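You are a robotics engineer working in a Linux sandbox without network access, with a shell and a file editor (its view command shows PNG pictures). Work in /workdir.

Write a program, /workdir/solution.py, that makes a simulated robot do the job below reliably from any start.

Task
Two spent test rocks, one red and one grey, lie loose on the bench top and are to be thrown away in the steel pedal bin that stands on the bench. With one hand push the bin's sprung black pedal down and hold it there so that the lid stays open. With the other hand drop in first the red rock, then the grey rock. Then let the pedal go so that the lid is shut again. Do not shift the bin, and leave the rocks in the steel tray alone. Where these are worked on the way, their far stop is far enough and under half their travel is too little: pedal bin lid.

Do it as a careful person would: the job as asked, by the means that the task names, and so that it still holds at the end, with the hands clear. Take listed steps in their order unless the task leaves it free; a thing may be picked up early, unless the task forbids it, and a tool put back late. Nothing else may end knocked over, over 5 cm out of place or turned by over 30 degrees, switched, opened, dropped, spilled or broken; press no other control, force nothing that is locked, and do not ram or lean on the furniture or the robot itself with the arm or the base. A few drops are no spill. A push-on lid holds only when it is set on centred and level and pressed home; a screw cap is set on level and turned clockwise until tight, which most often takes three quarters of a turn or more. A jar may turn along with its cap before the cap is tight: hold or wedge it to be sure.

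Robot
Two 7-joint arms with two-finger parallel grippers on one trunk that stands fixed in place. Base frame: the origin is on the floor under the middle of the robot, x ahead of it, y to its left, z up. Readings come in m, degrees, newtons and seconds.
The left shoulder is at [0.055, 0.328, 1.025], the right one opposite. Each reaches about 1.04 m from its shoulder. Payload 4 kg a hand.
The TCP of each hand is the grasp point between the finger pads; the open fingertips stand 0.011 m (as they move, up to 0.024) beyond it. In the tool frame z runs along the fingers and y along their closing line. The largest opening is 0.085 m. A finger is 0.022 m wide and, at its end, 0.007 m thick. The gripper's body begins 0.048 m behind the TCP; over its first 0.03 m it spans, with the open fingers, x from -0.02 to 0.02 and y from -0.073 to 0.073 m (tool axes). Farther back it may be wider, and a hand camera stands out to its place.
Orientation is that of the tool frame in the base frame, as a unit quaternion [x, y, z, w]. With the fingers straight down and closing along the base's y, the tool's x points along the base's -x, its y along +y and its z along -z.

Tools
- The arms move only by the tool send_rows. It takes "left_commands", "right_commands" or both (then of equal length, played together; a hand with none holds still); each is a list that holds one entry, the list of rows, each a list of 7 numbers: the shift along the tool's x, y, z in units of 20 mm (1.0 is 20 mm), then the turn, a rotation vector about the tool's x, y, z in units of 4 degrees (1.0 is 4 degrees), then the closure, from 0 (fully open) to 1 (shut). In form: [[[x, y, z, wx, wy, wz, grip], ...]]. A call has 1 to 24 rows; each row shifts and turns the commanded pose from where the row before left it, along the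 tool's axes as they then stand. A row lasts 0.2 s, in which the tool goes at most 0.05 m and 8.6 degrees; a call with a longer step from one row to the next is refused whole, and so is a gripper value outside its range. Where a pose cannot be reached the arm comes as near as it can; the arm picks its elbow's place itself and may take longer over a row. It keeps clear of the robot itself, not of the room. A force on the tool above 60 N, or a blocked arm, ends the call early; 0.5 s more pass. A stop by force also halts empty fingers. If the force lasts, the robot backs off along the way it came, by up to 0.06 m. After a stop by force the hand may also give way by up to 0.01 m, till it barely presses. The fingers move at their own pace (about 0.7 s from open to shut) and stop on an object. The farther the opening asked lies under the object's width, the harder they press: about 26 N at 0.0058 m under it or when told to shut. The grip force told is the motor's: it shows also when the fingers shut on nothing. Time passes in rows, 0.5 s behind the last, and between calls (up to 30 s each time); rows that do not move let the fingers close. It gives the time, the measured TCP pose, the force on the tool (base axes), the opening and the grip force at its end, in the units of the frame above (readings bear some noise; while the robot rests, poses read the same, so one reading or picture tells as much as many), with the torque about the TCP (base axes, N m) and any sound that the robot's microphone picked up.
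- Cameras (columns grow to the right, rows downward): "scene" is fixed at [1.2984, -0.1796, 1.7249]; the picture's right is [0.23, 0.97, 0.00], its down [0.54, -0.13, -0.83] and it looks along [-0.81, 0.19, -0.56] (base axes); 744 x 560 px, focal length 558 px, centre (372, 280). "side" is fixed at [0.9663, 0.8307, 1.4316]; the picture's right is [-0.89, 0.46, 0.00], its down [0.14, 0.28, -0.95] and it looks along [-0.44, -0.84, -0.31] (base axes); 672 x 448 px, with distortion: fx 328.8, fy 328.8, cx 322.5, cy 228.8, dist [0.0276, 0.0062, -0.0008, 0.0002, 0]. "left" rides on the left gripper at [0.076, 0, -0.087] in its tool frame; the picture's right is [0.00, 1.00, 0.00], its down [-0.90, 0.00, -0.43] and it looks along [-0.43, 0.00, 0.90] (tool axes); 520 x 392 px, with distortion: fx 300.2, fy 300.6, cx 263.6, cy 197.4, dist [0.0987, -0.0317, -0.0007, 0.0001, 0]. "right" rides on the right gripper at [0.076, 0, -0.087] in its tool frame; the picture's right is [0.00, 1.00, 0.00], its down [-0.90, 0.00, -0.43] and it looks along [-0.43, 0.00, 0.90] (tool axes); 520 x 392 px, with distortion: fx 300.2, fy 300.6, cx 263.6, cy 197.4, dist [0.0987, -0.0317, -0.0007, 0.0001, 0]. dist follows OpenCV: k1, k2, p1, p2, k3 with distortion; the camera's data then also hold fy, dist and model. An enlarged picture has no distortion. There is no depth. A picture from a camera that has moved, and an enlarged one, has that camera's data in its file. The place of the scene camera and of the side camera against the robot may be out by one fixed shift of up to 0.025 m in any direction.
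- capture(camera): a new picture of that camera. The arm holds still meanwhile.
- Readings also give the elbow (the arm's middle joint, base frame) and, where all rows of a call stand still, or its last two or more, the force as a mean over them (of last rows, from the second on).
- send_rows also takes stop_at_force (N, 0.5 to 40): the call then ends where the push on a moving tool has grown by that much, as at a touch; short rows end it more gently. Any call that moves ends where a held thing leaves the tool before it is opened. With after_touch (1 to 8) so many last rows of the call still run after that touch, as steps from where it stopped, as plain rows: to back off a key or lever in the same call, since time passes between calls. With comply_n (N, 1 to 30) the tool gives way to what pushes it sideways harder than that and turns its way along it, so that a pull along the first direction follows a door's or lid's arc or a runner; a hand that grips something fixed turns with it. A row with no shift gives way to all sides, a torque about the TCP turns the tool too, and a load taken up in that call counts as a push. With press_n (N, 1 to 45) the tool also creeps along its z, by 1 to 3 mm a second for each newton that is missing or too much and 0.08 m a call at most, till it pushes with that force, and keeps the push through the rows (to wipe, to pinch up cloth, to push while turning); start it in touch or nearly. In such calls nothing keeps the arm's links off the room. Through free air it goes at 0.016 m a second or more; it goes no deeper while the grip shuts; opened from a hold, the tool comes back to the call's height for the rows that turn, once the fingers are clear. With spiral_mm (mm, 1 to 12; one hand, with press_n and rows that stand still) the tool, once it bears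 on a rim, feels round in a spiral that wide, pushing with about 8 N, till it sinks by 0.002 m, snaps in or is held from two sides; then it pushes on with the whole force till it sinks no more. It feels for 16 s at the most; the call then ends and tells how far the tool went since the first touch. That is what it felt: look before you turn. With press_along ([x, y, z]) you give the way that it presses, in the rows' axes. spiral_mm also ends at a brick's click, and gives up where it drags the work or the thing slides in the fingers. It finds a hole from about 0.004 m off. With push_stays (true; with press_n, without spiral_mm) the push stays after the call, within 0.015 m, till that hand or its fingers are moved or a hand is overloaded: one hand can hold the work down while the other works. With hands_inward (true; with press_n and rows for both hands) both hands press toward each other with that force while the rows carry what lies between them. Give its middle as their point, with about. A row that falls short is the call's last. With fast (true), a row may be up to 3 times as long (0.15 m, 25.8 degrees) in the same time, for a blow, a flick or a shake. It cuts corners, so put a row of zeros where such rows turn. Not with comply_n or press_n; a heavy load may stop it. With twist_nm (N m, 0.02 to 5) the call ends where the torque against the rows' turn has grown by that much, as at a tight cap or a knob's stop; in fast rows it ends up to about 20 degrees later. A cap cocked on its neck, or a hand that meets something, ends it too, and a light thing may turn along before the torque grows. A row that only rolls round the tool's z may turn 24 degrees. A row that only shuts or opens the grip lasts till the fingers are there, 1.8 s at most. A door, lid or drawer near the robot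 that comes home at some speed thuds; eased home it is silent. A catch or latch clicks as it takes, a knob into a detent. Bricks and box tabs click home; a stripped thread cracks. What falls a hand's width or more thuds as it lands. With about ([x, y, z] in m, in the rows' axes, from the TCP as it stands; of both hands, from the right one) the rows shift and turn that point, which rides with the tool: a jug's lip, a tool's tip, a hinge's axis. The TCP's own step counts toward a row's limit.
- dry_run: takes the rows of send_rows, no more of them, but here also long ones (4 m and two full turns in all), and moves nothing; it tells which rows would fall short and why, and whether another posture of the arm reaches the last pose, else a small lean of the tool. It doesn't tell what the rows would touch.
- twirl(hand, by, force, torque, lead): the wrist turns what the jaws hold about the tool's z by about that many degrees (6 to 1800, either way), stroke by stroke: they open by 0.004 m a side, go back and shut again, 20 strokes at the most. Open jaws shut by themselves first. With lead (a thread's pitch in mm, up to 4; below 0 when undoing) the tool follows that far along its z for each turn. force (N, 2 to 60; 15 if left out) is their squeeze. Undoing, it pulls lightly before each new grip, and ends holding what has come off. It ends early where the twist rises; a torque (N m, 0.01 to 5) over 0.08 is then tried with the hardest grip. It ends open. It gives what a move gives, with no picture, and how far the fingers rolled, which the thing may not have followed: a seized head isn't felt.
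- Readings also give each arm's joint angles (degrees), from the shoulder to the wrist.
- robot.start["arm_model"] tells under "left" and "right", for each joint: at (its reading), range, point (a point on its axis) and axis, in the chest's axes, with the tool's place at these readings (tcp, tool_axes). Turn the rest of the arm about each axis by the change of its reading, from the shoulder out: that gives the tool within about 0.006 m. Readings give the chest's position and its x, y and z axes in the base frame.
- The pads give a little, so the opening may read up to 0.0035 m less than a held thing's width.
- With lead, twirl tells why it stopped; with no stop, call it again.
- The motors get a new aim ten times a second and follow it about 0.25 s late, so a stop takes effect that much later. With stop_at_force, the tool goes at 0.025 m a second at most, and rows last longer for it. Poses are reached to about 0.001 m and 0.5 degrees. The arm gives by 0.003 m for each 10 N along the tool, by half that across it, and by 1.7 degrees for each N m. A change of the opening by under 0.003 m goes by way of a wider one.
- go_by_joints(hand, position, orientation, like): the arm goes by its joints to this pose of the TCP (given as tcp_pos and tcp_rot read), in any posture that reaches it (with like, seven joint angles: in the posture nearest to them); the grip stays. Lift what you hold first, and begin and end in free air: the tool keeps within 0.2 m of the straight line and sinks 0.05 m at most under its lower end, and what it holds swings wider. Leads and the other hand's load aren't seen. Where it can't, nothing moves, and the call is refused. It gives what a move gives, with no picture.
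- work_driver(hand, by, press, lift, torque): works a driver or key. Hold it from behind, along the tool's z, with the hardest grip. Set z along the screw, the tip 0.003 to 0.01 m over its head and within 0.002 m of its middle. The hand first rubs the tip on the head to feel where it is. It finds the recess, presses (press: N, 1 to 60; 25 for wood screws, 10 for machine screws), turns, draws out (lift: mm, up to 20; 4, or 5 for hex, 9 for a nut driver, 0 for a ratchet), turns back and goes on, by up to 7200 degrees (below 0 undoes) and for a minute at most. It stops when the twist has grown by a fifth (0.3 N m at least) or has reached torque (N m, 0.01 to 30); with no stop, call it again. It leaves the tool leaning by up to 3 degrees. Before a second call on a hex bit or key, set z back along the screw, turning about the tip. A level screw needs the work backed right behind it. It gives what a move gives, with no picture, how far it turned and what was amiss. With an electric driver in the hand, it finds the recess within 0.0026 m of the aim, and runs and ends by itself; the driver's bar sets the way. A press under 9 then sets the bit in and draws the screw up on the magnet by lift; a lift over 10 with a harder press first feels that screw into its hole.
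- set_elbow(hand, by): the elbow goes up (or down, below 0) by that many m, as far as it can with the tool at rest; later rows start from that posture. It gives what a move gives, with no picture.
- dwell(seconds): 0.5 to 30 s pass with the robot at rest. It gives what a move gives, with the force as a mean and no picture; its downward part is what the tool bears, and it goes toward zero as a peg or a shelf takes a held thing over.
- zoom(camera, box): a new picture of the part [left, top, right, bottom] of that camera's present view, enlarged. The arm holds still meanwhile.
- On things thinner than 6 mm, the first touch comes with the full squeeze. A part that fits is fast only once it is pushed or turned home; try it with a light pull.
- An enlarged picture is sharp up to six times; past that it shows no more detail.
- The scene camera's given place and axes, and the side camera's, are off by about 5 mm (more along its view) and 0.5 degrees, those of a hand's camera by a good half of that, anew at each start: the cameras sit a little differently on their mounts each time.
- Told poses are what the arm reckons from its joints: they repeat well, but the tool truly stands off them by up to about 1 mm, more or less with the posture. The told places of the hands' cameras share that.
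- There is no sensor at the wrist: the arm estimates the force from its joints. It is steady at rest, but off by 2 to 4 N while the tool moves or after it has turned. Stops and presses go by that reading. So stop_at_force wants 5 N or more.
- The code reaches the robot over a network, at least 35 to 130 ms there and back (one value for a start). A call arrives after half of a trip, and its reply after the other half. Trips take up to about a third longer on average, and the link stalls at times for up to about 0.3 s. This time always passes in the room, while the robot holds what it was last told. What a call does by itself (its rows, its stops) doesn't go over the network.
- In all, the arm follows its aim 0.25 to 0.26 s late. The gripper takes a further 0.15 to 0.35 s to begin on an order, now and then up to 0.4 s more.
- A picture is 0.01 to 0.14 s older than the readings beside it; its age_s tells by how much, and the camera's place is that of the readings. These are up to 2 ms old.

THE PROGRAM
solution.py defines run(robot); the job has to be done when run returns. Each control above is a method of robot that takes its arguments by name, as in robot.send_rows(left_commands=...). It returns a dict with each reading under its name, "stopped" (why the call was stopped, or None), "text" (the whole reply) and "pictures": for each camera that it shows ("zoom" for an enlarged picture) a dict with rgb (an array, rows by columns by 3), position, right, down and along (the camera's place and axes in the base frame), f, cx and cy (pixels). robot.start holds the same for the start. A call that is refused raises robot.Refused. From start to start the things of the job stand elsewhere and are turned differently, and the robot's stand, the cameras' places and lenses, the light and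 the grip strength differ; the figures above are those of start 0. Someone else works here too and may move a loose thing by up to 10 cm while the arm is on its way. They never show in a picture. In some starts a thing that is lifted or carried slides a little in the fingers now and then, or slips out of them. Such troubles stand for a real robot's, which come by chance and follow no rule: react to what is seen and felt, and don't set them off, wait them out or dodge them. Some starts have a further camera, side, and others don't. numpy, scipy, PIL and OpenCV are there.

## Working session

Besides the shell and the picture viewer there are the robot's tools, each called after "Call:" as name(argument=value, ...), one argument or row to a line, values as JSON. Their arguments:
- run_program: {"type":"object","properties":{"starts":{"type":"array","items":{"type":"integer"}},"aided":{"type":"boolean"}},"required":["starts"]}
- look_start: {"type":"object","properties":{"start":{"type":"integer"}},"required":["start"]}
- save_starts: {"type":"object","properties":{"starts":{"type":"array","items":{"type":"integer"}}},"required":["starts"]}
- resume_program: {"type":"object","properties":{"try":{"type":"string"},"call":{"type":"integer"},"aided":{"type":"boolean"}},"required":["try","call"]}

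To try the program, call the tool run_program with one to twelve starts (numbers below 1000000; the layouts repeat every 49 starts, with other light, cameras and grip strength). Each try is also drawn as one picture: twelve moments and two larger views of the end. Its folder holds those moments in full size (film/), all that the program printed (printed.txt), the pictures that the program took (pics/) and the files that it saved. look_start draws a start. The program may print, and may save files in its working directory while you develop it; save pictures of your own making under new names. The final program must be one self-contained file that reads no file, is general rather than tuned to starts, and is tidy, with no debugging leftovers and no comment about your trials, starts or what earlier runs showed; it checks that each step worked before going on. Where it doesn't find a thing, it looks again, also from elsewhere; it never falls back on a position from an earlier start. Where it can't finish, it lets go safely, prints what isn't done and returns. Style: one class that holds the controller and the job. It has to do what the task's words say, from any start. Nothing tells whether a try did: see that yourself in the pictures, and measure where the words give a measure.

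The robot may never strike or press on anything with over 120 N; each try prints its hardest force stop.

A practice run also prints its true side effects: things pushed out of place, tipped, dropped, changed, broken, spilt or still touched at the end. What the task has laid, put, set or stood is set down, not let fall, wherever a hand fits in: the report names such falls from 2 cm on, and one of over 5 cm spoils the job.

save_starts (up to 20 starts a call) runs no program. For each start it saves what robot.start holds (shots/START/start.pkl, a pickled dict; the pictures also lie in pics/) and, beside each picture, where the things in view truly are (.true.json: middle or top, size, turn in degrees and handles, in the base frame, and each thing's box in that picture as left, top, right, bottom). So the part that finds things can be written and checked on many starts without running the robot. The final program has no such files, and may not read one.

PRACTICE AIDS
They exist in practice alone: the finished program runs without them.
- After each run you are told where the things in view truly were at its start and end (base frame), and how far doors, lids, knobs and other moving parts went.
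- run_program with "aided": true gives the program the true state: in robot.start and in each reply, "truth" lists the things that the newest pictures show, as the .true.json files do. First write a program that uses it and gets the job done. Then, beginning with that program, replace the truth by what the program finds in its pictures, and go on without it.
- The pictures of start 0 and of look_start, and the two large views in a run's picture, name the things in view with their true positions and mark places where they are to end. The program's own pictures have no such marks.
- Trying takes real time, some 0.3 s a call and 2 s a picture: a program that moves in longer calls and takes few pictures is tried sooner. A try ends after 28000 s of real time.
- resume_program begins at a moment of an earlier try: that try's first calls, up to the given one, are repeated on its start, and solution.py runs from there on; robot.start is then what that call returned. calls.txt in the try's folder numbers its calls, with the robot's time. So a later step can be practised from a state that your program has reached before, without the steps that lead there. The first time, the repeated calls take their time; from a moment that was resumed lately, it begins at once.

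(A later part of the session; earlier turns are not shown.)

```bash
cd /workdir && wc -l src/*.py && cat src/00_head.py src/10_pictures.py
```

```text
  148 src/00_head.py
  172 src/10_pictures.py
  131 src/20_arm.py
  128 src/30_plan.py
  107 src/35_route.py
   83 src/40_move.py
  247 src/50_see.py
  203 src/90_job.py
 1219 total
"""Throw the red and then the grey test rock into the pedal bin.

The hand cameras find the bin, its pedal, the rocks and whatever else stands on the bench.
A sphere model of the arms then decides which hand treads the pedal and how both get about.
Lengths are in metres and angles in radians, in the base frame unless said otherwise.
"""
import cv2
import numpy as np
from scipy import ndimage
from scipy.spatial.transform import Rotation

HANDS = ("right", "left")
OTHER = {"right": "left", "left": "right"}
ROCKS = ("red", "grey")
UP = np.array([0.0, 0.0, 1.0])

# The bench, and the grid on which the things that stand on it are mapped.
BENCH_Z = 0.775
CLUTTER_HEIGHT = 0.17
CELL = 0.01
MAP_ORIGIN = np.array([0.0, -1.05, BENCH_Z])
MAP_SHAPE = (130, 200, 30)

# The bin in its own frame: x from its axis toward the pedal, z as in the base frame.
BIN_RADIUS = 0.125
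MOUTH_RADIUS = 0.108
RIM_Z = 1.12
HINGE = np.array([-0.125, 0.0, 1.124])
PEDAL_MIDDLE = 0.156
PEDAL_END = 0.176
PEDAL_HALF_WIDTH = 0.045
PEDAL_Z = 0.819
PEDAL_TRAVEL = 0.0295
PEDAL_FORCE = 14.0
LID_SHUT, LID_OPEN, LID_SWING = (0.0, 0.0), (1.12, 1.22), (0.0, 1.25)

ROCK_Z = 0.790
ROCK_RADIUS = 0.028

WIDE_OPEN = 0.085
ROCK_OPENING = 0.072
PAD_BALLS = 12
GOOD_GAP = 0.015
LEAST_GAP = 0.004
TOUCH_FORCE = 9.0

# First looks round the bin: the hand, then the aim's offset from the bin and the slant of the
# line of sight, both as (away from the robot, to its left).
SIGHTS = {"right": (((0.05, -0.2), (0.2, 0.3)), ((-0.2, 0.0), (0.3, 0.3))),
          "left": (((0.08, 0.22), (0.2, -0.3)), ((-0.1, 0.33), (0.0, -0.6)), ((-0.1, 0.36), (0.3, 0.3)))}

# The robot's camera post and head, as balls (x, y, z, radius).
POST = np.array([(-0.045, 0.0, z, 0.04) for z in np.arange(0.76, 1.5, 0.05)]
                + [(-0.02, y, 1.55, 0.085) for y in (-0.05, 0.05)])


class Stuck(Exception):
    """The job cannot go on; the message says why."""


def unit(v):
    return v / np.maximum(np.linalg.norm(v, axis=-1, keepdims=True), 1e-9)


def heading(angle):
    """Level unit vectors at these angles from the x axis."""
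    return np.stack([np.cos(angle), np.sin(angle), np.zeros_like(angle)], -1)


def aim_down(azimuth, tilt, roll):
    """Frames whose z leans from straight down toward azimuth; at no roll their y is level."""
    turns = np.stack([azimuth, np.pi - tilt, roll], -1)
    return Rotation.from_euler("ZYZ", turns).as_matrix()


def into_bin_frame(points, pose):
    offset = points - [pose[0], pose[1], 0.0]
    return offset @ Rotation.from_euler("z", pose[2]).as_matrix()


def from_bin_frame(points, pose):
    return points @ Rotation.from_euler("z", pose[2]).as_matrix().T + [pose[0], pose[1], 0.0]


def box_distance(coordinates, low, high):
    """Signed distance from a box, for points given as one array for each coordinate."""
    beyond = np.stack([np.maximum(a - c, c - b) for c, a, b in zip(coordinates, low, high)])
    return np.sqrt((np.maximum(beyond, 0) ** 2).sum(0)) + np.minimum(beyond.max(0), 0)


def pedal_distance(points, pose):
    """Distance from the pedal's outline as seen from above."""
    x, y, _ = np.moveaxis(into_bin_frame(points, pose), -1, 0)
    return box_distance((x, y), (0.0, -PEDAL_HALF_WIDTH), (PEDAL_END, PEDAL_HALF_WIDTH))


def bin_distance(points, pose, lid, with_pedal):
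    """Distance from the bin, with its lid anywhere in the given range of angles."""
    x, y, z = np.moveaxis(into_bin_frame(points, pose), -1, 0)
    inner = -1.0 if lid == LID_SHUT else MOUTH_RADIUS
    parts = [box_distance((np.hypot(x, y), z), (inner, 0.0), (BIN_RADIUS, RIM_Z)),
             box_distance((x, y, z), (-0.14, -0.035, 1.08), (-0.115, 0.035, 1.135))]
    if with_pedal:
        parts.append(box_distance((x, y, z), (0.12, -0.046, 0.0), (0.177, 0.046, PEDAL_Z)))
    x, z = x - HINGE[0], z - HINGE[2]
    angle = np.clip(np.arctan2(z, x), *lid)
    x, z = (x * np.cos(angle) + z * np.sin(angle) + HINGE[0],
            z * np.cos(angle) - x * np.sin(angle) + HINGE[2])
    radius = np.hypot(x, y)
    parts += [box_distance((radius, z), (-1.0, RIM_Z), (BIN_RADIUS, 1.14)),
              box_distance((radius, z), (-1.0, RIM_Z), (0.095, 1.16)),
              box_distance((x, y, z), (0.11, -0.037, 1.122), (0.149, 0.037, 1.13))]
    return np.min(parts, 0)


def ball_gap(centres, radii, balls):
    """Least gap between each set of balls in centres and the fixed balls."""
    flat = centres.reshape(-1, 3).astype(np.float32)
    fixed = balls.astype(np.float32)
    squares = (flat ** 2).sum(1)[:, None] + (fixed[:, :3] ** 2).sum(1) - 2 * flat @ fixed[:, :3].T
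    nearest = (np.sqrt(np.abs(squares)) - fixed[:, 3]).min(1)
    return (nearest.reshape(centres.shape[:2]) - radii).min(1)


def fingertip_reach(opening):
    """How far the fingertips stand beyond the TCP."""
    return np.sqrt(0.056 ** 2 - (opening / 2 - 0.006) ** 2) - 0.0315


def hand_balls(opening):
    """Balls that cover the hand, in the tool frame; the finger pads come first."""
    tip, half, share = fingertip_reach(opening), opening / 2, opening / WIDE_OPEN
    balls = [(x, side * (half + 0.005), tip - back, 0.0085)
             for side in (-1, 1) for x in (-0.005, 0.005) for back in (0.006, 0.018, 0.030)]
    knuckle = np.array([0.024, -0.027]) + share * np.array([0.040, -0.013])
    crank = np.array([0.052, -0.066]) + share * np.array([0.008, -0.022])
    for side in (-1, 1):
        balls += [(0.0, side * y, z, 0.016) for y, z in np.linspace(knuckle, crank, 3)]
        balls += [(0.0, side * (half + 0.006), tip - 0.047, 0.019),
                  (0.0, side * (half / 2 + 0.01), tip / 2 - 0.06, 0.021),
                  (0.0, side * 0.021, -0.088, 0.028),
                  (-0.044, side * 0.008, -0.095, 0.018),
                  (-0.044, side * 0.008, -0.113, 0.018)]
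    balls += [(0.0, 0.0, z, 0.04) for z in (-0.12, -0.147, -0.176, -0.205, -0.235)]
    balls += [(0.056, y, -0.154, 0.025) for y in (-0.028, 0.0, 0.028)]
    balls += [(0.0, 0.0, -0.268, 0.047), (0.082, 0.0, -0.101, 0.023), (0.055, 0.0, -0.116, 0.012)]
    return np.array(balls)


def project(view, points):
    """Pixel coordinates of points, and whether the camera sees them past the robot."""
    offset = points - view["position"]
    ahead = offset @ view["along"]
    x, y = (offset @ view[axis] / np.maximum(ahead, 1e-3) for axis in ("right", "down"))
    k1, k2, p1, p2, k3 = view["dist"]
    square = np.minimum(x * x + y * y, 2.0)
    stretch = 1 + square * (k1 + square * (k2 + square * k3))
    column = view["cx"] + view["f"] * (x * stretch + 2 * p1 * x * y + p2 * (square + 2 * x * x))
    row = view["cy"] + view["fy"] * (y * stretch + 2 * p2 * x * y + p1 * (square + 2 * y * y))
    height, width = view["rgb"].shape[:2]
    pixels = np.stack([column, row], -1)
    seen = (ahead > 0.02) & (column > 2) & (column < width - 3) & (row > 2) & (row < height - 3)
    return pixels, seen & (np.linalg.norm(offset, axis=-1) < sample(view["robot"], pixels))


def sample(image, pixels):
    """The image's values at an array of pixel coordinates."""
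    flat = pixels.reshape(-1, 2).astype(np.float32)
    padded = np.pad(flat, ((0, -len(flat) % 256), (0, 0))).reshape(-1, 256, 2)
    values = cv2.remap(image, padded, None, cv2.INTER_LINEAR, borderMode=cv2.BORDER_REPLICATE)
    values = values.reshape((-1,) + image.shape[2:])[:len(flat)]
    return values.reshape(pixels.shape[:-1] + image.shape[2:])


def pixel_rays(view, pixels):
    """Unit directions of the rays through these pixels."""
    matrix = np.array([[view["f"], 0, view["cx"]], [0, view["fy"], view["cy"]], [0, 0, 1]])
    plane = cv2.undistortPoints(pixels.reshape(-1, 1, 2).astype(float), matrix, view["dist"])
    plane = plane.reshape(pixels.shape)
    return unit(plane[..., :1] * view["right"] + plane[..., 1:] * view["down"] + view["along"])


def make_view(picture, robot_balls):
    """A picture with its brightness, its tint and, for each pixel, the distance to the robot."""
    view = {"fy": picture["f"], "dist": np.zeros(5), **picture}
    for key in ("position", "right", "down", "along", "dist"):
        view[key] = np.array(view[key], float)
    smooth = cv2.GaussianBlur(picture["rgb"].astype(np.float32), (0, 0), 0.7)
    view["light"] = np.log(smooth.max(2) + 12)
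    red, green, blue = np.moveaxis(np.log(smooth + 4), -1, 0)
    paling = (460 - smooth.max(2, keepdims=True)) / 330  # the cameras wash out bright colours
    view["tint"] = np.dstack([red - green, green - blue]) / paling

    height, width = view["light"].shape
    grid = np.stack(np.meshgrid(np.arange(1.5, width, 4), np.arange(1.5, height, 4)), -1)
    offsets = robot_balls[:, :3] - view["position"]
    squares = (offsets ** 2).sum(1) - robot_balls[:, 3] ** 2
    along = pixel_rays(view, grid) @ offsets.T
    hit = (along > 0) & (along ** 2 > squares) & (squares > 0)
    distance = cv2.erode(np.where(hit, along, 9.0).min(-1).astype(np.float32), np.ones((3, 3)))
    view["robot"] = cv2.resize(distance, (width, height), interpolation=cv2.INTER_NEAREST)
    return view


def landing(eye, points, height):
    """Where the lines of sight from the eye through the points come down to this height."""
    return eye + (points - eye) * (height - eye[2]) / np.minimum(points[..., 2:] - eye[2], -1e-3)


def behind_bin(eye, points, centre, radius=BIN_RADIUS, top=1.145):
    """Whether the bin stands between the eye and each of the points."""
    ray = points - eye
    offset = eye[..., :2] - centre[..., :2]
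    length = np.maximum((ray[..., :2] ** 2).sum(-1), 1e-9)
    nearest = -(ray[..., :2] * offset).sum(-1) / length
    square = nearest ** 2 - ((offset ** 2).sum(-1) - radius ** 2) / length
    half = np.sqrt(np.maximum(square, 0))
    leaves = np.minimum(nearest + half, 1)
    return (square > 0) & (nearest - half < 1) & (leaves > 0) & (eye[..., 2] + leaves * ray[..., 2] < top)


def black_band_score(view, centres, band):
    """How well a black band round a bin at each of the centres shows in the view.

    band holds (radius, height) on the band itself, then on its brighter sides.
    """
    toward = view["position"][:2] - centres
    middle = np.arctan2(toward[..., 1], toward[..., 0])
    half = np.arccos(np.minimum(BIN_RADIUS / np.linalg.norm(toward, axis=-1), 1))
    foot = np.concatenate([centres, np.zeros_like(middle)[..., None]], -1)
    shares = np.linspace(-0.92, 0.92, 15)
    total = 0
    for share in shares:
        outward = heading(middle + share * half)
        spots = [project(view, foot + radius * outward + height * UP) for radius, height in band]
        dark, *sides = (sample(view["light"], pixels) for pixels, _ in spots)
        seen = np.all([seen for _, seen in spots], 0)
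        total = total + seen * (np.clip(np.min(sides, 0) - dark, 0, 0.45) - 0.05) / 0.4
    return total / len(shares)


def pedal_score(view, poses, margin):
    """How well the colourless pedal of a bin at each pose shows against the red-brown bench.

    Gives the mean match along its three free edges, and the share of them that is in sight.
    """
    edge = [(PEDAL_END, y, 1, 0) for y in np.linspace(-0.034, 0.034, 8)]
    edge += [(x, side * PEDAL_HALF_WIDTH, 0, side) for side in (-1, 1) for x in np.linspace(0.136, 0.168, 5)]
    x, y, out, aside = np.array(edge).T[..., None]
    ahead, left = heading(poses[:, None, 2]), heading(poses[:, None, 2] + np.pi / 2)
    points = poses[:, None] * [1, 1, 0] + x * ahead + y * left
    normals = out * ahead + aside * left
    points[..., 2] = PEDAL_Z - 0.01 * (((view["position"] - points) * normals).sum(-1) > 0)
    (inner, seen), (outer, also_seen) = (project(view, points + side * margin * normals) for side in (-1, 1))
    seen &= also_seen & ~behind_bin(view["position"], points, poses[:, None], top=RIM_Z)
    redder, brighter = (sample(image, outer) - sample(image, inner)
                        for image in (view["tint"][..., 0], view["light"]))
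    contrast = redder + np.minimum(0.25 * np.abs(brighter), 0.13)
    return (seen * (np.clip(contrast, 0, 0.22) - 0.06) / 0.16).mean(1), seen.mean(1)


def bin_score(view, poses, margin):
    """How well the edges of the foot, the rim and the pedal fit a bin at each pose."""
    edges = (((BIN_RADIUS, BENCH_Z + margin), (BIN_RADIUS + margin, BENCH_Z)),
             ((BIN_RADIUS, 0.8 - margin), (0.122, 0.8 + 1.5 * margin)),
             ((BIN_RADIUS, 1.108 + margin), (0.122, 1.108 - 1.5 * margin)))
    return (sum(black_band_score(view, poses[:, :2], edge) for edge in edges)
            + 3 * pedal_score(view, poses, margin)[0])


def bench_tint(views, centre):
    """The tint of the bench top round the bin, as one camera's views show it."""
    ring = np.vstack([radius * heading(np.linspace(0, 2 * np.pi, 150)) for radius in (0.16, 0.2, 0.24, 0.28)])
    points = ring + [centre[0], centre[1], BENCH_Z]
    tints = []
    for view in views:
        pixels, seen = project(view, points)
        tints.append(sample(view["tint"], pixels)[seen & ~behind_bin(view["position"], points, centre, 0.135)])
    tints = np.vstack(tints)
    return np.median(tints[tints[:, 0] > np.percentile(tints[:, 0], 30)], 0)


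def label_pixels(view, tint):
    """Mark in the view what looks like the smooth bench top or its yellow tape, and what is grey."""
    view["off_tint"] = view["tint"] - tint
    redder, yellower = np.moveaxis(cv2.GaussianBlur(view["off_tint"], (0, 0), 1.0), -1, 0)
    grain = cv2.GaussianBlur(np.abs(view["light"] - cv2.medianBlur(view["light"], 5)), (0, 0), 3)
    rough = (grain > 0.024) & (cv2.blur(view["light"], (5, 5)) > 4.0)
    rough = cv2.morphologyEx(rough.astype(np.uint8), cv2.MORPH_OPEN, np.ones((17, 17))) > 0
    top = (redder > -0.1) & (redder < 0.085) & (yellower > -0.16) & (yellower < 0.2)
    tape = (yellower > 0.15) & (redder < -0.02) & (redder > -0.22)
    view["bench"] = cv2.medianBlur(((top | tape) & ~rough).astype(np.float32), 5)
    view["grey"] = (redder < -0.12).astype(np.float32)


def level_grid(low, high, step, height):
    axes = [np.arange(a, b - step / 2, step) for a, b in zip(low, high)]
    return np.stack(np.meshgrid(*axes, [height], indexing="ij"), -1)[:, :, 0]


def ring_mean(image, inner, outer):
    """The image's mean over a ring about each pixel; the radii are in pixels."""
    reach = int(outer)
    radius = np.hypot(*np.mgrid[-reach:reach + 1, -reach:reach + 1])
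    kernel = ((radius >= inner) & (radius <= outer)).astype(np.float32)
    return cv2.filter2D(image.astype(np.float32), -1, kernel / kernel.sum(), borderType=cv2.BORDER_CONSTANT)


def rock_likeness(view, pixels, valid, step):
    """How much each point of a level grid differs from the bench around it as each rock does."""
    colour = np.dstack([sample(view["off_tint"], pixels), sample(view["light"], pixels)])
    bench = sample(view["bench"], pixels)
    plain = (bench * valid * (colour[..., 1] < 0.15)).astype(np.float32)[..., None]
    around, weight = (cv2.GaussianBlur(image, (0, 0), 0.028 / step) for image in (colour * plain, plain))
    redder, yellower, brighter = np.moveaxis(colour - around / (weight[..., None] + 1e-3), -1, 0)
    glow = redder + 0.15 * np.clip(brighter, 0, 0.25)
    heart = ndimage.distance_transform_edt(bench < 0.5) > 0.031 / step
    small = ndimage.distance_transform_edt(~heart) > 0.031 / step if heart.any() else True
    return {"red": valid * np.clip((glow - 0.04) / 0.06, 0, 1) * np.clip((0.3 - yellower) / 0.08, 0, 1),
            "grey": valid * small * np.clip((-redder - 0.06) / 0.08, 0, 1) * np.clip((0.12 - yellower) / 0.08, 0, 1)}
```

```bash
cd /workdir && cat src/20_arm.py src/30_plan.py src/35_route.py
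```

```text
class RockDisposal:
    """The controller of both arms, and the job that it does."""

    def __init__(self, robot):
        self.robot = robot
        self.state = robot.start
        self.random = np.random.default_rng(1)
        self.chain = {hand: self.read_chain(hand) for hand in HANDS}
        self.opening = {hand: WIDE_OPEN for hand in HANDS}
        self.views = []
        self.bin = None
        self.rocks = {}
        self.clutter = None
        self.inland = None
        self.floor = None
        self.tint = {}
        self.lookout = {}
        self.treader = None
        self.picker = None
        self.carrier = None
        self.treading = None
        self.last_place = {}

    # ---------------------------------------------------------------- the arms' model

    def read_chain(self, hand):
        start = self.robot.start
        model = start["arm_model"][hand]
        axes, origin = np.array(start["chest axes"]), np.array(start["chest position"])
        spins = unit(np.array(model["axis"]) @ axes)
        return {"at": np.radians(model["at"]), "range": np.radians(model["range"]),
                "point": np.array(model["point"]) @ axes + origin, "axis": spins,
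                "cross": [np.cross(np.eye(3), spin) for spin in spins],
                "tcp": np.array(model["tcp"]) @ axes + origin,
                "tool": Rotation.from_matrix((np.array(model["tool_axes"]) @ axes).T).as_matrix()}

    def joints(self, hand):
        return np.radians(self.state[hand + "_joint angles"])

    def pose(self, hand):
        return (np.array(self.state[hand + "_tcp_pos"]),
                Rotation.from_quat(self.state[hand + "_tcp_rot"]).as_matrix())

    def forward(self, hand, postures):
        """The tool's place and frame, and each joint's point and axis, for many postures."""
        chain = self.chain[hand]
        turn, shift = np.tile(np.eye(3), (len(postures), 1, 1)), np.zeros((len(postures), 3))
        points, axes = [], []
        for angle, point, axis, cross in zip((postures - chain["at"]).T[..., None, None],
                                             chain["point"], chain["axis"], chain["cross"]):
            points.append(turn @ point + shift)
            axes.append(turn @ axis)
            turn = turn @ (np.eye(3) + np.sin(angle) * cross + (1 - np.cos(angle)) * (cross @ cross))
            shift = points[-1] - turn @ point
        return turn @ chain["tcp"] + shift, turn @ chain["tool"], np.stack(points, 1), np.stack(axes, 1)

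    def inverse(self, hand, places, frames, postures, steps):
        """Postures near the given ones that reach the poses, and by how much each misses."""
        low, high = self.chain[hand]["range"].T
        for _ in range(steps):
            place, frame, points, axes = self.forward(hand, postures)
            rest = frames @ frame.transpose(0, 2, 1)
            sine = (rest[:, [2, 0, 1], [1, 2, 0]] - rest[:, [1, 2, 0], [2, 0, 1]]) / 2
            angle = np.arctan2(np.linalg.norm(sine, axis=1), (np.einsum("nii->n", rest) - 1) / 2)
            error = np.hstack([places - place, 0.3 * angle[:, None] * unit(sine)])
            jacobian = np.concatenate([np.cross(axes, place[:, None] - points), 0.3 * axes], 2)
            normal = jacobian.transpose(0, 2, 1) @ jacobian + 3e-4 * np.eye(6)
            step = (jacobian @ np.linalg.solve(normal, error[..., None]))[..., 0]
            step /= np.maximum(1, np.abs(step).max(1, keepdims=True) / 0.6)
            postures = np.clip(postures + step, low + 0.03, high - 0.03)
        return postures, np.linalg.norm(error, axis=1)

    def arm_balls(self, hand, postures, opening):
        """Centres and radii of the balls that cover the arm: the hand first, the shoulder last."""
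        place, frame, points, axes = self.forward(hand, postures)
        tool = hand_balls(opening)
        base, shoulder, elbow, wrist = (points[:, joint] for joint in (0, 1, 3, 5))
        links = [(wrist + side * 0.022 * axes[:, 5], 0.045) for side in (-1, 1)]
        links += [(wrist + share * (elbow - wrist), radius) for share, radius
                  in ((0.16, 0.047), (0.32, 0.046), (0.48, 0.05), (0.64, 0.056), (0.82, 0.062))]
        links += [(elbow + side * 0.028 * axes[:, 3], 0.064) for side in (-1, 1)]
        links += [(elbow + share * (shoulder - elbow), 0.06) for share in (0.17, 0.33, 0.5, 0.67, 0.83)]
        links += [(shoulder + side * 0.032 * axes[:, 1], 0.056) for side in (-1, 1)]
        links += [(base + height * UP, 0.052) for height in (0.04, -0.02, -0.08)]
        centres = np.concatenate([tool[:, :3] @ frame.transpose(0, 2, 1) + place[:, None],
                                  np.stack([centre for centre, _ in links], 1)], 1)
        return centres, np.r_[tool[:, 3], [radius for _, radius in links]]

    def standing_arm(self, hand, postures=None, opening=None):
        """The arm as fixed balls: where it is now, or in all of the given postures."""
        postures = self.joints(hand)[None] if postures is None else np.atleast_2d(postures)
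        opening = self.state[hand + "_gripper_width"] if opening is None else opening
        centres, radii = self.arm_balls(hand, postures, np.clip(opening, 0, WIDE_OPEN))
        return np.c_[centres.reshape(-1, 3), np.tile(radii, len(postures))]

    def world(self, hand, **changes):
        """What this hand has to keep clear of, as things stand now but for the changes."""
        world = {"arm": self.standing_arm(OTHER[hand]),
                 "lid": LID_OPEN if self.treading else LID_SHUT,
                 "rocks": list(self.rocks.values()), "opening": self.opening[hand],
                 "loaded": self.carrier == hand, "touching": None}
        return {**world, **changes}

    def gap(self, hand, postures, world):
        """The least room between the arm and anything else, for many postures."""
        centres, radii = self.arm_balls(hand, postures, world["opening"])
        trunk, trunk_radii = centres[:, -8:], radii[-8:]
        centres, radii = centres[:, :-5], radii[:-5]
        own = np.linalg.norm(centres[:, :-14:3, None] - trunk[:, None], axis=-1) - trunk_radii
        gaps = [(own.min(2) - radii[:-14:3]).min(1) - 0.025,
                ball_gap(centres, radii, np.vstack([POST, world["arm"]])) - 0.02]
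        height = centres[..., 2] - radii - BENCH_Z
        gaps.append(2 * height[:, PAD_BALLS:].min(1) - 0.015 if world["touching"] else height.min(1))
        if world["loaded"]:
            centres = np.concatenate([centres, centres[:, :PAD_BALLS].mean(1, keepdims=True)], 1)
            radii = np.r_[radii, ROCK_RADIUS + 0.006]
        apart = bin_distance(centres, self.bin, world["lid"], world["touching"] != "pedal")
        gaps += [(apart - radii).min(1), (self.clutter_distance(centres) - radii).min(1)]
        if world["rocks"]:
            rocks = np.array([(*rock["place"], ROCK_RADIUS) for rock in world["rocks"]])
            gaps.append(ball_gap(centres, radii, rocks))
        return np.min(gaps, 0)

    def clutter_distance(self, points):
        if self.clutter is None:
            return points[..., 2] - BENCH_Z - CLUTTER_HEIGHT
        cells = np.moveaxis((points - MAP_ORIGIN) / CELL, -1, 0)
        above = np.maximum(cells[2] - MAP_SHAPE[2] + 1, 0) * CELL
        return ndimage.map_coordinates(self.clutter, cells, order=1, mode="nearest") + above

    # ---------------------------------------------------------------- choosing poses

    def search(self, hand, world, bounds, describe, near=None, effort=1):
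        """Evolve a straight stroke of the tool that the arm can make with room to spare.

        describe maps rows of parameters within the bounds to the stroke's points, the tool's
        frame and a cost. The stroke's first point is the one to be reached through free air.
        """
        low, high = np.array(bounds, float).T
        limits = self.chain[hand]["range"]
        near = self.joints(hand) if near is None else near
        count, kept, brood = 900 * effort, 24 * effort, 8
        genes = self.random.uniform(low, high, (count, len(low)))
        seeds = near + self.random.normal(size=(count, 7)) * self.random.uniform(0, 1.8, (count, 1))
        seeds = np.clip(seeds, *limits.T)
        best = None
        for spread in np.geomspace(0.2, 0.012, 11):
            points, frames, cost = describe(genes)
            posture, miss = self.inverse(hand, points[0], frames, seeds, 22 if best is None else 9)
            stroke = [posture]
            for point in points[1:]:
                posture, missed = self.inverse(hand, point, frames, posture, 5)
                stroke.append(posture)
                miss = np.maximum(miss, missed)
            stroke = np.stack(stroke, 1)
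            gap = np.full(len(genes), -0.2)
            close = np.flatnonzero(miss < 0.06)
            if len(close):
                gaps = self.gap(hand, stroke[close].reshape(-1, 7), world)
                gap[close] = gaps.reshape(len(close), -1).min(1)
            slack = np.minimum(stroke - limits[:, 0], limits[:, 1] - stroke).min(1)
            cost = (cost + 0.04 * np.exp(-np.maximum(gap, 0) / 0.018) + 2 * np.maximum(-gap, 0)
                    + 4 * miss + 0.05 * (miss > 0.001)
                    + 0.25 * (np.maximum(0.25 - slack, 0) ** 2).sum(1)
                    + 0.03 * np.maximum(0.5 - stroke[:, :, 3].min(1), 0)
                    + 0.01 * np.maximum(np.abs(stroke[:, -1] - stroke[:, 0]).max(1) - 0.4, 0)
                    + 0.0015 * np.linalg.norm(stroke[:, 0] - near, axis=1))
            tried = (cost, genes, stroke, np.where(miss > 0.001, -1.0, gap))
            best = tried if best is None else [np.concatenate(pair) for pair in zip(best, tried)]
            order = np.argsort(best[0])[:kept]
            best = [column[order] for column in best]
            size = spread * self.random.uniform(0.2, 1.5, (kept * brood, 1))
            genes = np.repeat(best[1], brood, 0)
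            genes = np.clip(genes + size * (high - low) * self.random.normal(size=genes.shape) / 2, low, high)
            seeds = np.repeat(best[2][:, 0], brood, 0)
            seeds = np.clip(seeds + 3 * size * self.random.normal(size=seeds.shape), *limits.T)
        points, frames, _ = describe(best[1][:1])
        return {"cost": best[0][0], "genes": best[1][0], "postures": best[2][0], "gap": best[3][0],
                "points": [point[0] for point in points], "frame": frames[0], "bin": self.bin}

    def plan_tread(self, hand, effort=1, near=None, **changes):
        """A stroke that brings the shut fingertips over the pedal and takes it down."""
        tips = np.array([(x, y, fingertip_reach(0.0)) for x in (-0.011, 0.011) for y in (-0.007, 0.007)])

        def describe(genes):
            out, across, azimuth, tilt, roll = genes.T
            frames = aim_down(azimuth + self.bin[2] + np.pi, tilt, roll)
            corners = tips @ frames.transpose(0, 2, 1)
            lowest = corners[..., 2].min(1)
            weights = np.exp((lowest[:, None] - corners[..., 2]) / 0.002)
            contact = (corners * weights[..., None]).sum(1) / weights.sum(1, keepdims=True)
            contact[:, 2] = lowest
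            spot = from_bin_frame(np.c_[out, across, np.full(len(out), PEDAL_Z)], self.bin)
            touch = spot - contact
            over = touch + 0.025 * UP
            cost = (0.006 * ((out - PEDAL_MIDDLE) / 0.011) ** 2 + 0.005 * (across / 0.034) ** 2
                    + 0.012 * np.maximum(tilt - 0.7, 0))
            return [over + 0.02 * UP - 0.07 * frames[..., 2], over, touch - PEDAL_TRAVEL * UP], frames, cost

        world = self.world(hand, lid=LID_SWING, opening=0.0, touching="pedal", **changes)
        bounds = [(0.148, 0.169), (-0.037, 0.037), (-2.3, 2.3), (0.1, 1.4), (-4.0, 4.0)]
        return self.search(hand, world, bounds, describe, near, effort)

    @staticmethod
    def pinch_points(places, frames):
        """The stroke that puts the pads round rocks at these places, just off the bench."""
        along = frames[..., 2]
        overhang = 0.011 * np.abs(frames[:, 2, 0]) + 0.03 * np.abs(frames[:, 2, 1])
        beyond = np.minimum((ROCK_Z - BENCH_Z - 0.003 - overhang) / -along[:, 2], 0.012)
        grasp = places + (beyond[:, None] - fingertip_reach(0.035)) * along
        return [grasp - 0.11 * along, grasp - 0.05 * along, grasp]

    def plan_pick(self, hand, rock, effort=1, near=None, **changes):
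        """A stroke that takes the open fingers down round the rock, across a narrow part of it."""
        def describe(genes):
            closing, lean, roll = genes.T
            frames = aim_down(closing - np.pi / 2, lean, 0 * lean) @ Rotation.from_rotvec(
                roll[:, None] * [1.0, 0.0, 0.0]).as_matrix()
            turns = np.linspace(0, np.pi, len(rock["hold"]), endpoint=False)
            cost = (np.interp(closing, turns, rock["hold"], period=np.pi)
                    + 0.02 * lean ** 2 + 0.15 * roll ** 2)
            return self.pinch_points(rock["place"], frames), frames, cost

        world = self.world(hand, opening=ROCK_OPENING, loaded=False, touching="rock", **changes)
        world["rocks"] = [other for other in world["rocks"] if other is not rock]
        bounds = [(-4.0, 4.0), (-0.95, 0.95), (-0.25, 0.25)]
        return self.search(hand, world, bounds, describe, near, effort)

    def plan_drop(self, hand, effort=1, near=None, **changes):
        """A stroke that takes the held rock into the open bin's mouth."""
        def describe(genes):
            x, y, depth, azimuth, tilt, roll, steep = genes.T
            frames = aim_down(azimuth, tilt, roll)
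            inside = np.c_[self.bin[0] + x, self.bin[1] + y, RIM_Z - depth] - 0.012 * frames[..., 2]
            back = unit(steep[:, None] * UP - frames[..., 2])
            cost = (0.15 * (0.05 - depth) + 0.004 * tilt + 2 * np.maximum(np.hypot(x, y) - 0.058, 0)
                    + 0.2 * np.maximum(np.abs(frames[:, 2, 1]) - 0.4, 0))
            length = np.clip((depth + 0.06) / back[:, 2], 0.06, 0.16)[:, None]
            return [inside + share * length * back for share in (1, 0.66, 0.33, 0)], frames, cost

        world = self.world(hand, lid=LID_OPEN, opening=ROCK_OPENING, loaded=True, **changes)
        bounds = [(-0.06, 0.06), (-0.06, 0.06), (-0.05, 0.05), (-3.2, 3.2), (0.0, 1.5), (-4.0, 4.0), (0, 1)]
        return self.search(hand, world, bounds, describe, near, effort)

    def plan_aside(self, hand, **changes):
        """A roomy pose near the present one; a held rock stays low over the bench."""
        here = self.pose(hand)[0]

        def describe(genes):
            places, (azimuth, tilt, roll) = here + genes[:, :3], genes[:, 3:].T
            cost = 0.015 * np.linalg.norm(genes[:, :3], axis=1) + 0.004 * tilt
            if self.carrier == hand:
                cost += 0.3 * np.maximum(0.12 - self.edge_distance(places), 0) + 0.03 * places[:, 2]
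            return [places], aim_down(azimuth, tilt, roll), cost

        bounds = [(-0.3, 0.3), (-0.4, 0.4), (-0.2, 0.3), (-3.2, 3.2), (0.0, 1.0), (-4.0, 4.0)]
        return self.search(hand, self.world(hand, **changes), bounds, describe)

    def plan_look(self, hand, target, direction, distance):
        """A pose from which the hand's camera sees the target, along direction if it can."""
        place, frame = (self.robot.start[hand + key] for key in ("_tcp_pos", "_tcp_rot"))
        frame, camera = Rotation.from_quat(frame).as_matrix(), self.robot.start["pictures"][hand]
        mount = (np.array(camera["position"]) - place) @ frame
        tool_in_camera = np.array([camera[axis] for axis in ("right", "down", "along")]) @ frame

        def describe(genes):
            azimuth, tilt, roll, reach, pitch, yaw = genes.T
            sight = aim_down(azimuth, tilt, roll)
            swing = Rotation.from_rotvec(np.c_[pitch, yaw, 0 * yaw]).as_matrix()
            frames = sight @ swing @ tool_in_camera
            eyes = target - reach[:, None] * sight[..., 2]
            cost = (0.12 * (1 - sight[..., 2] @ unit(direction)) + 0.6 * (reach - distance) ** 2
                    + 0.05 * (pitch ** 2 + yaw ** 2)
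                    + sum(0.03 * behind_bin(eyes, target, self.bin, radius) for radius in (0.125, 0.14)))
            return [eyes - frames @ mount], frames, cost

        bounds = [(-3.2, 3.2), (0, 1.1), (-4, 4), (0.7 * distance, 1.4 * distance), (-0.3, 0.1), (-0.2, 0.2)]
        return self.search(hand, self.world(hand), bounds, describe)

    # ---------------------------------------------------------------- finding ways

    @staticmethod
    def between(start, end):
        """Postures on the straight way between two, so close that no ball jumps 15 mm."""
        length = np.abs(end - start) @ [1.0, 1.0, 0.6, 0.6, 0.35, 0.35, 0.1]
        return np.linspace(start, end, int(length / 0.015) + 2)

    def route(self, hand, start, goal, world):
        """Postures that lead from start to goal with as much room as can be had, or None."""
        ends = np.array([start, goal])
        end_gaps = self.gap(hand, ends, world) - 0.003
        end_margin = min(0.06, *(self.edge_distance(self.forward(hand, ends)[0]) - 0.005))
        for wish, over_bench, tries in ((0.05, True, 150), (0.03, True, 300), (0.015, True, 400),
                                        (0.015, False, 600), (0.004, False, 900)):
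            def free(postures):
                away = np.linalg.norm(postures[:, None] - ends, axis=2)
                good = self.gap(hand, postures, world) >= np.minimum(wish, (end_gaps + wish * away).min(1))
                if over_bench and world["loaded"]:
                    good &= self.edge_distance(self.forward(hand, postures)[0]) >= end_margin
                return good

            path = self.connect(hand, start, goal, free, tries)
            if path is not None:
                return self.shorten(path, free)
        return None

    def connect(self, hand, start, goal, free, tries):
        """Grow a tree of free postures from each end until the two meet."""
        if free(self.between(start, goal)).all():
            return [start, goal]
        low, high = self.chain[hand]["range"].T

        def grow(tree, aim):
            nodes, parents = tree
            parent = np.linalg.norm(np.array(nodes) - aim, axis=1).argmin()
            way = self.between(nodes[parent], aim)
            for first in range(1, len(way), 40):
                good = free(way[first:first + 40])
                count = len(good) if good.all() else good.argmin()
                if count:
                    nodes.append(way[first + count - 1])
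                    parents.append(parent)
                    parent = len(nodes) - 1
                if not good.all():
                    return parent, False
            return parent, True

        def branch(tree, node):
            return [] if node is None else branch(tree, tree[1][node]) + [tree[0][node]]

        trees = [([start], [None]), ([goal], [None])]
        for turn in range(tries):
            side = turn % 2
            nodes = trees[side][0]
            around = nodes[self.random.integers(len(nodes))] if turn % 4 < 2 else self.random.uniform() * (
                goal - start) + start
            aim = around + self.random.normal(size=7) * self.random.uniform(0.05, 0.5 + turn / tries)
            tips = [0, 0]
            tips[side], _ = grow(trees[side], np.clip(aim, low + 0.1, high - 0.1))
            tips[1 - side], met = grow(trees[1 - side], nodes[tips[side]])
            if met:
                return branch(trees[0], tips[0]) + branch(trees[1], tips[1])[-2::-1]
        return None

    def shorten(self, path, free):
        """Cut the corners of a path, and leave out the postures that it can do without."""
        for _ in range(60 if len(path) > 2 else 0):
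            first, last = np.sort(self.random.choice(len(path) - 1, 2, replace=False))
            cut = [path[i] + self.random.uniform() * (path[i + 1] - path[i]) for i in (first, last)]
            if free(self.between(*cut)).all():
                path = path[:first + 1] + cut + path[last + 1:]
        kept, here = [path[0]], 0
        while here < len(path) - 1:
            here = next(there for there in range(len(path) - 1, here, -1)
                        if there == here + 1 or free(self.between(path[here], path[there])).all())
            kept.append(path[here])
        return kept

    def edge_distance(self, points):
        """How far inside the bench top's outline the points lie."""
        if self.inland is None:
            return np.zeros(points.shape[:-1])
        cells = np.moveaxis((points - MAP_ORIGIN)[..., :2] / CELL, -1, 0)
        return ndimage.map_coordinates(self.inland, cells, order=1, mode="nearest")
```

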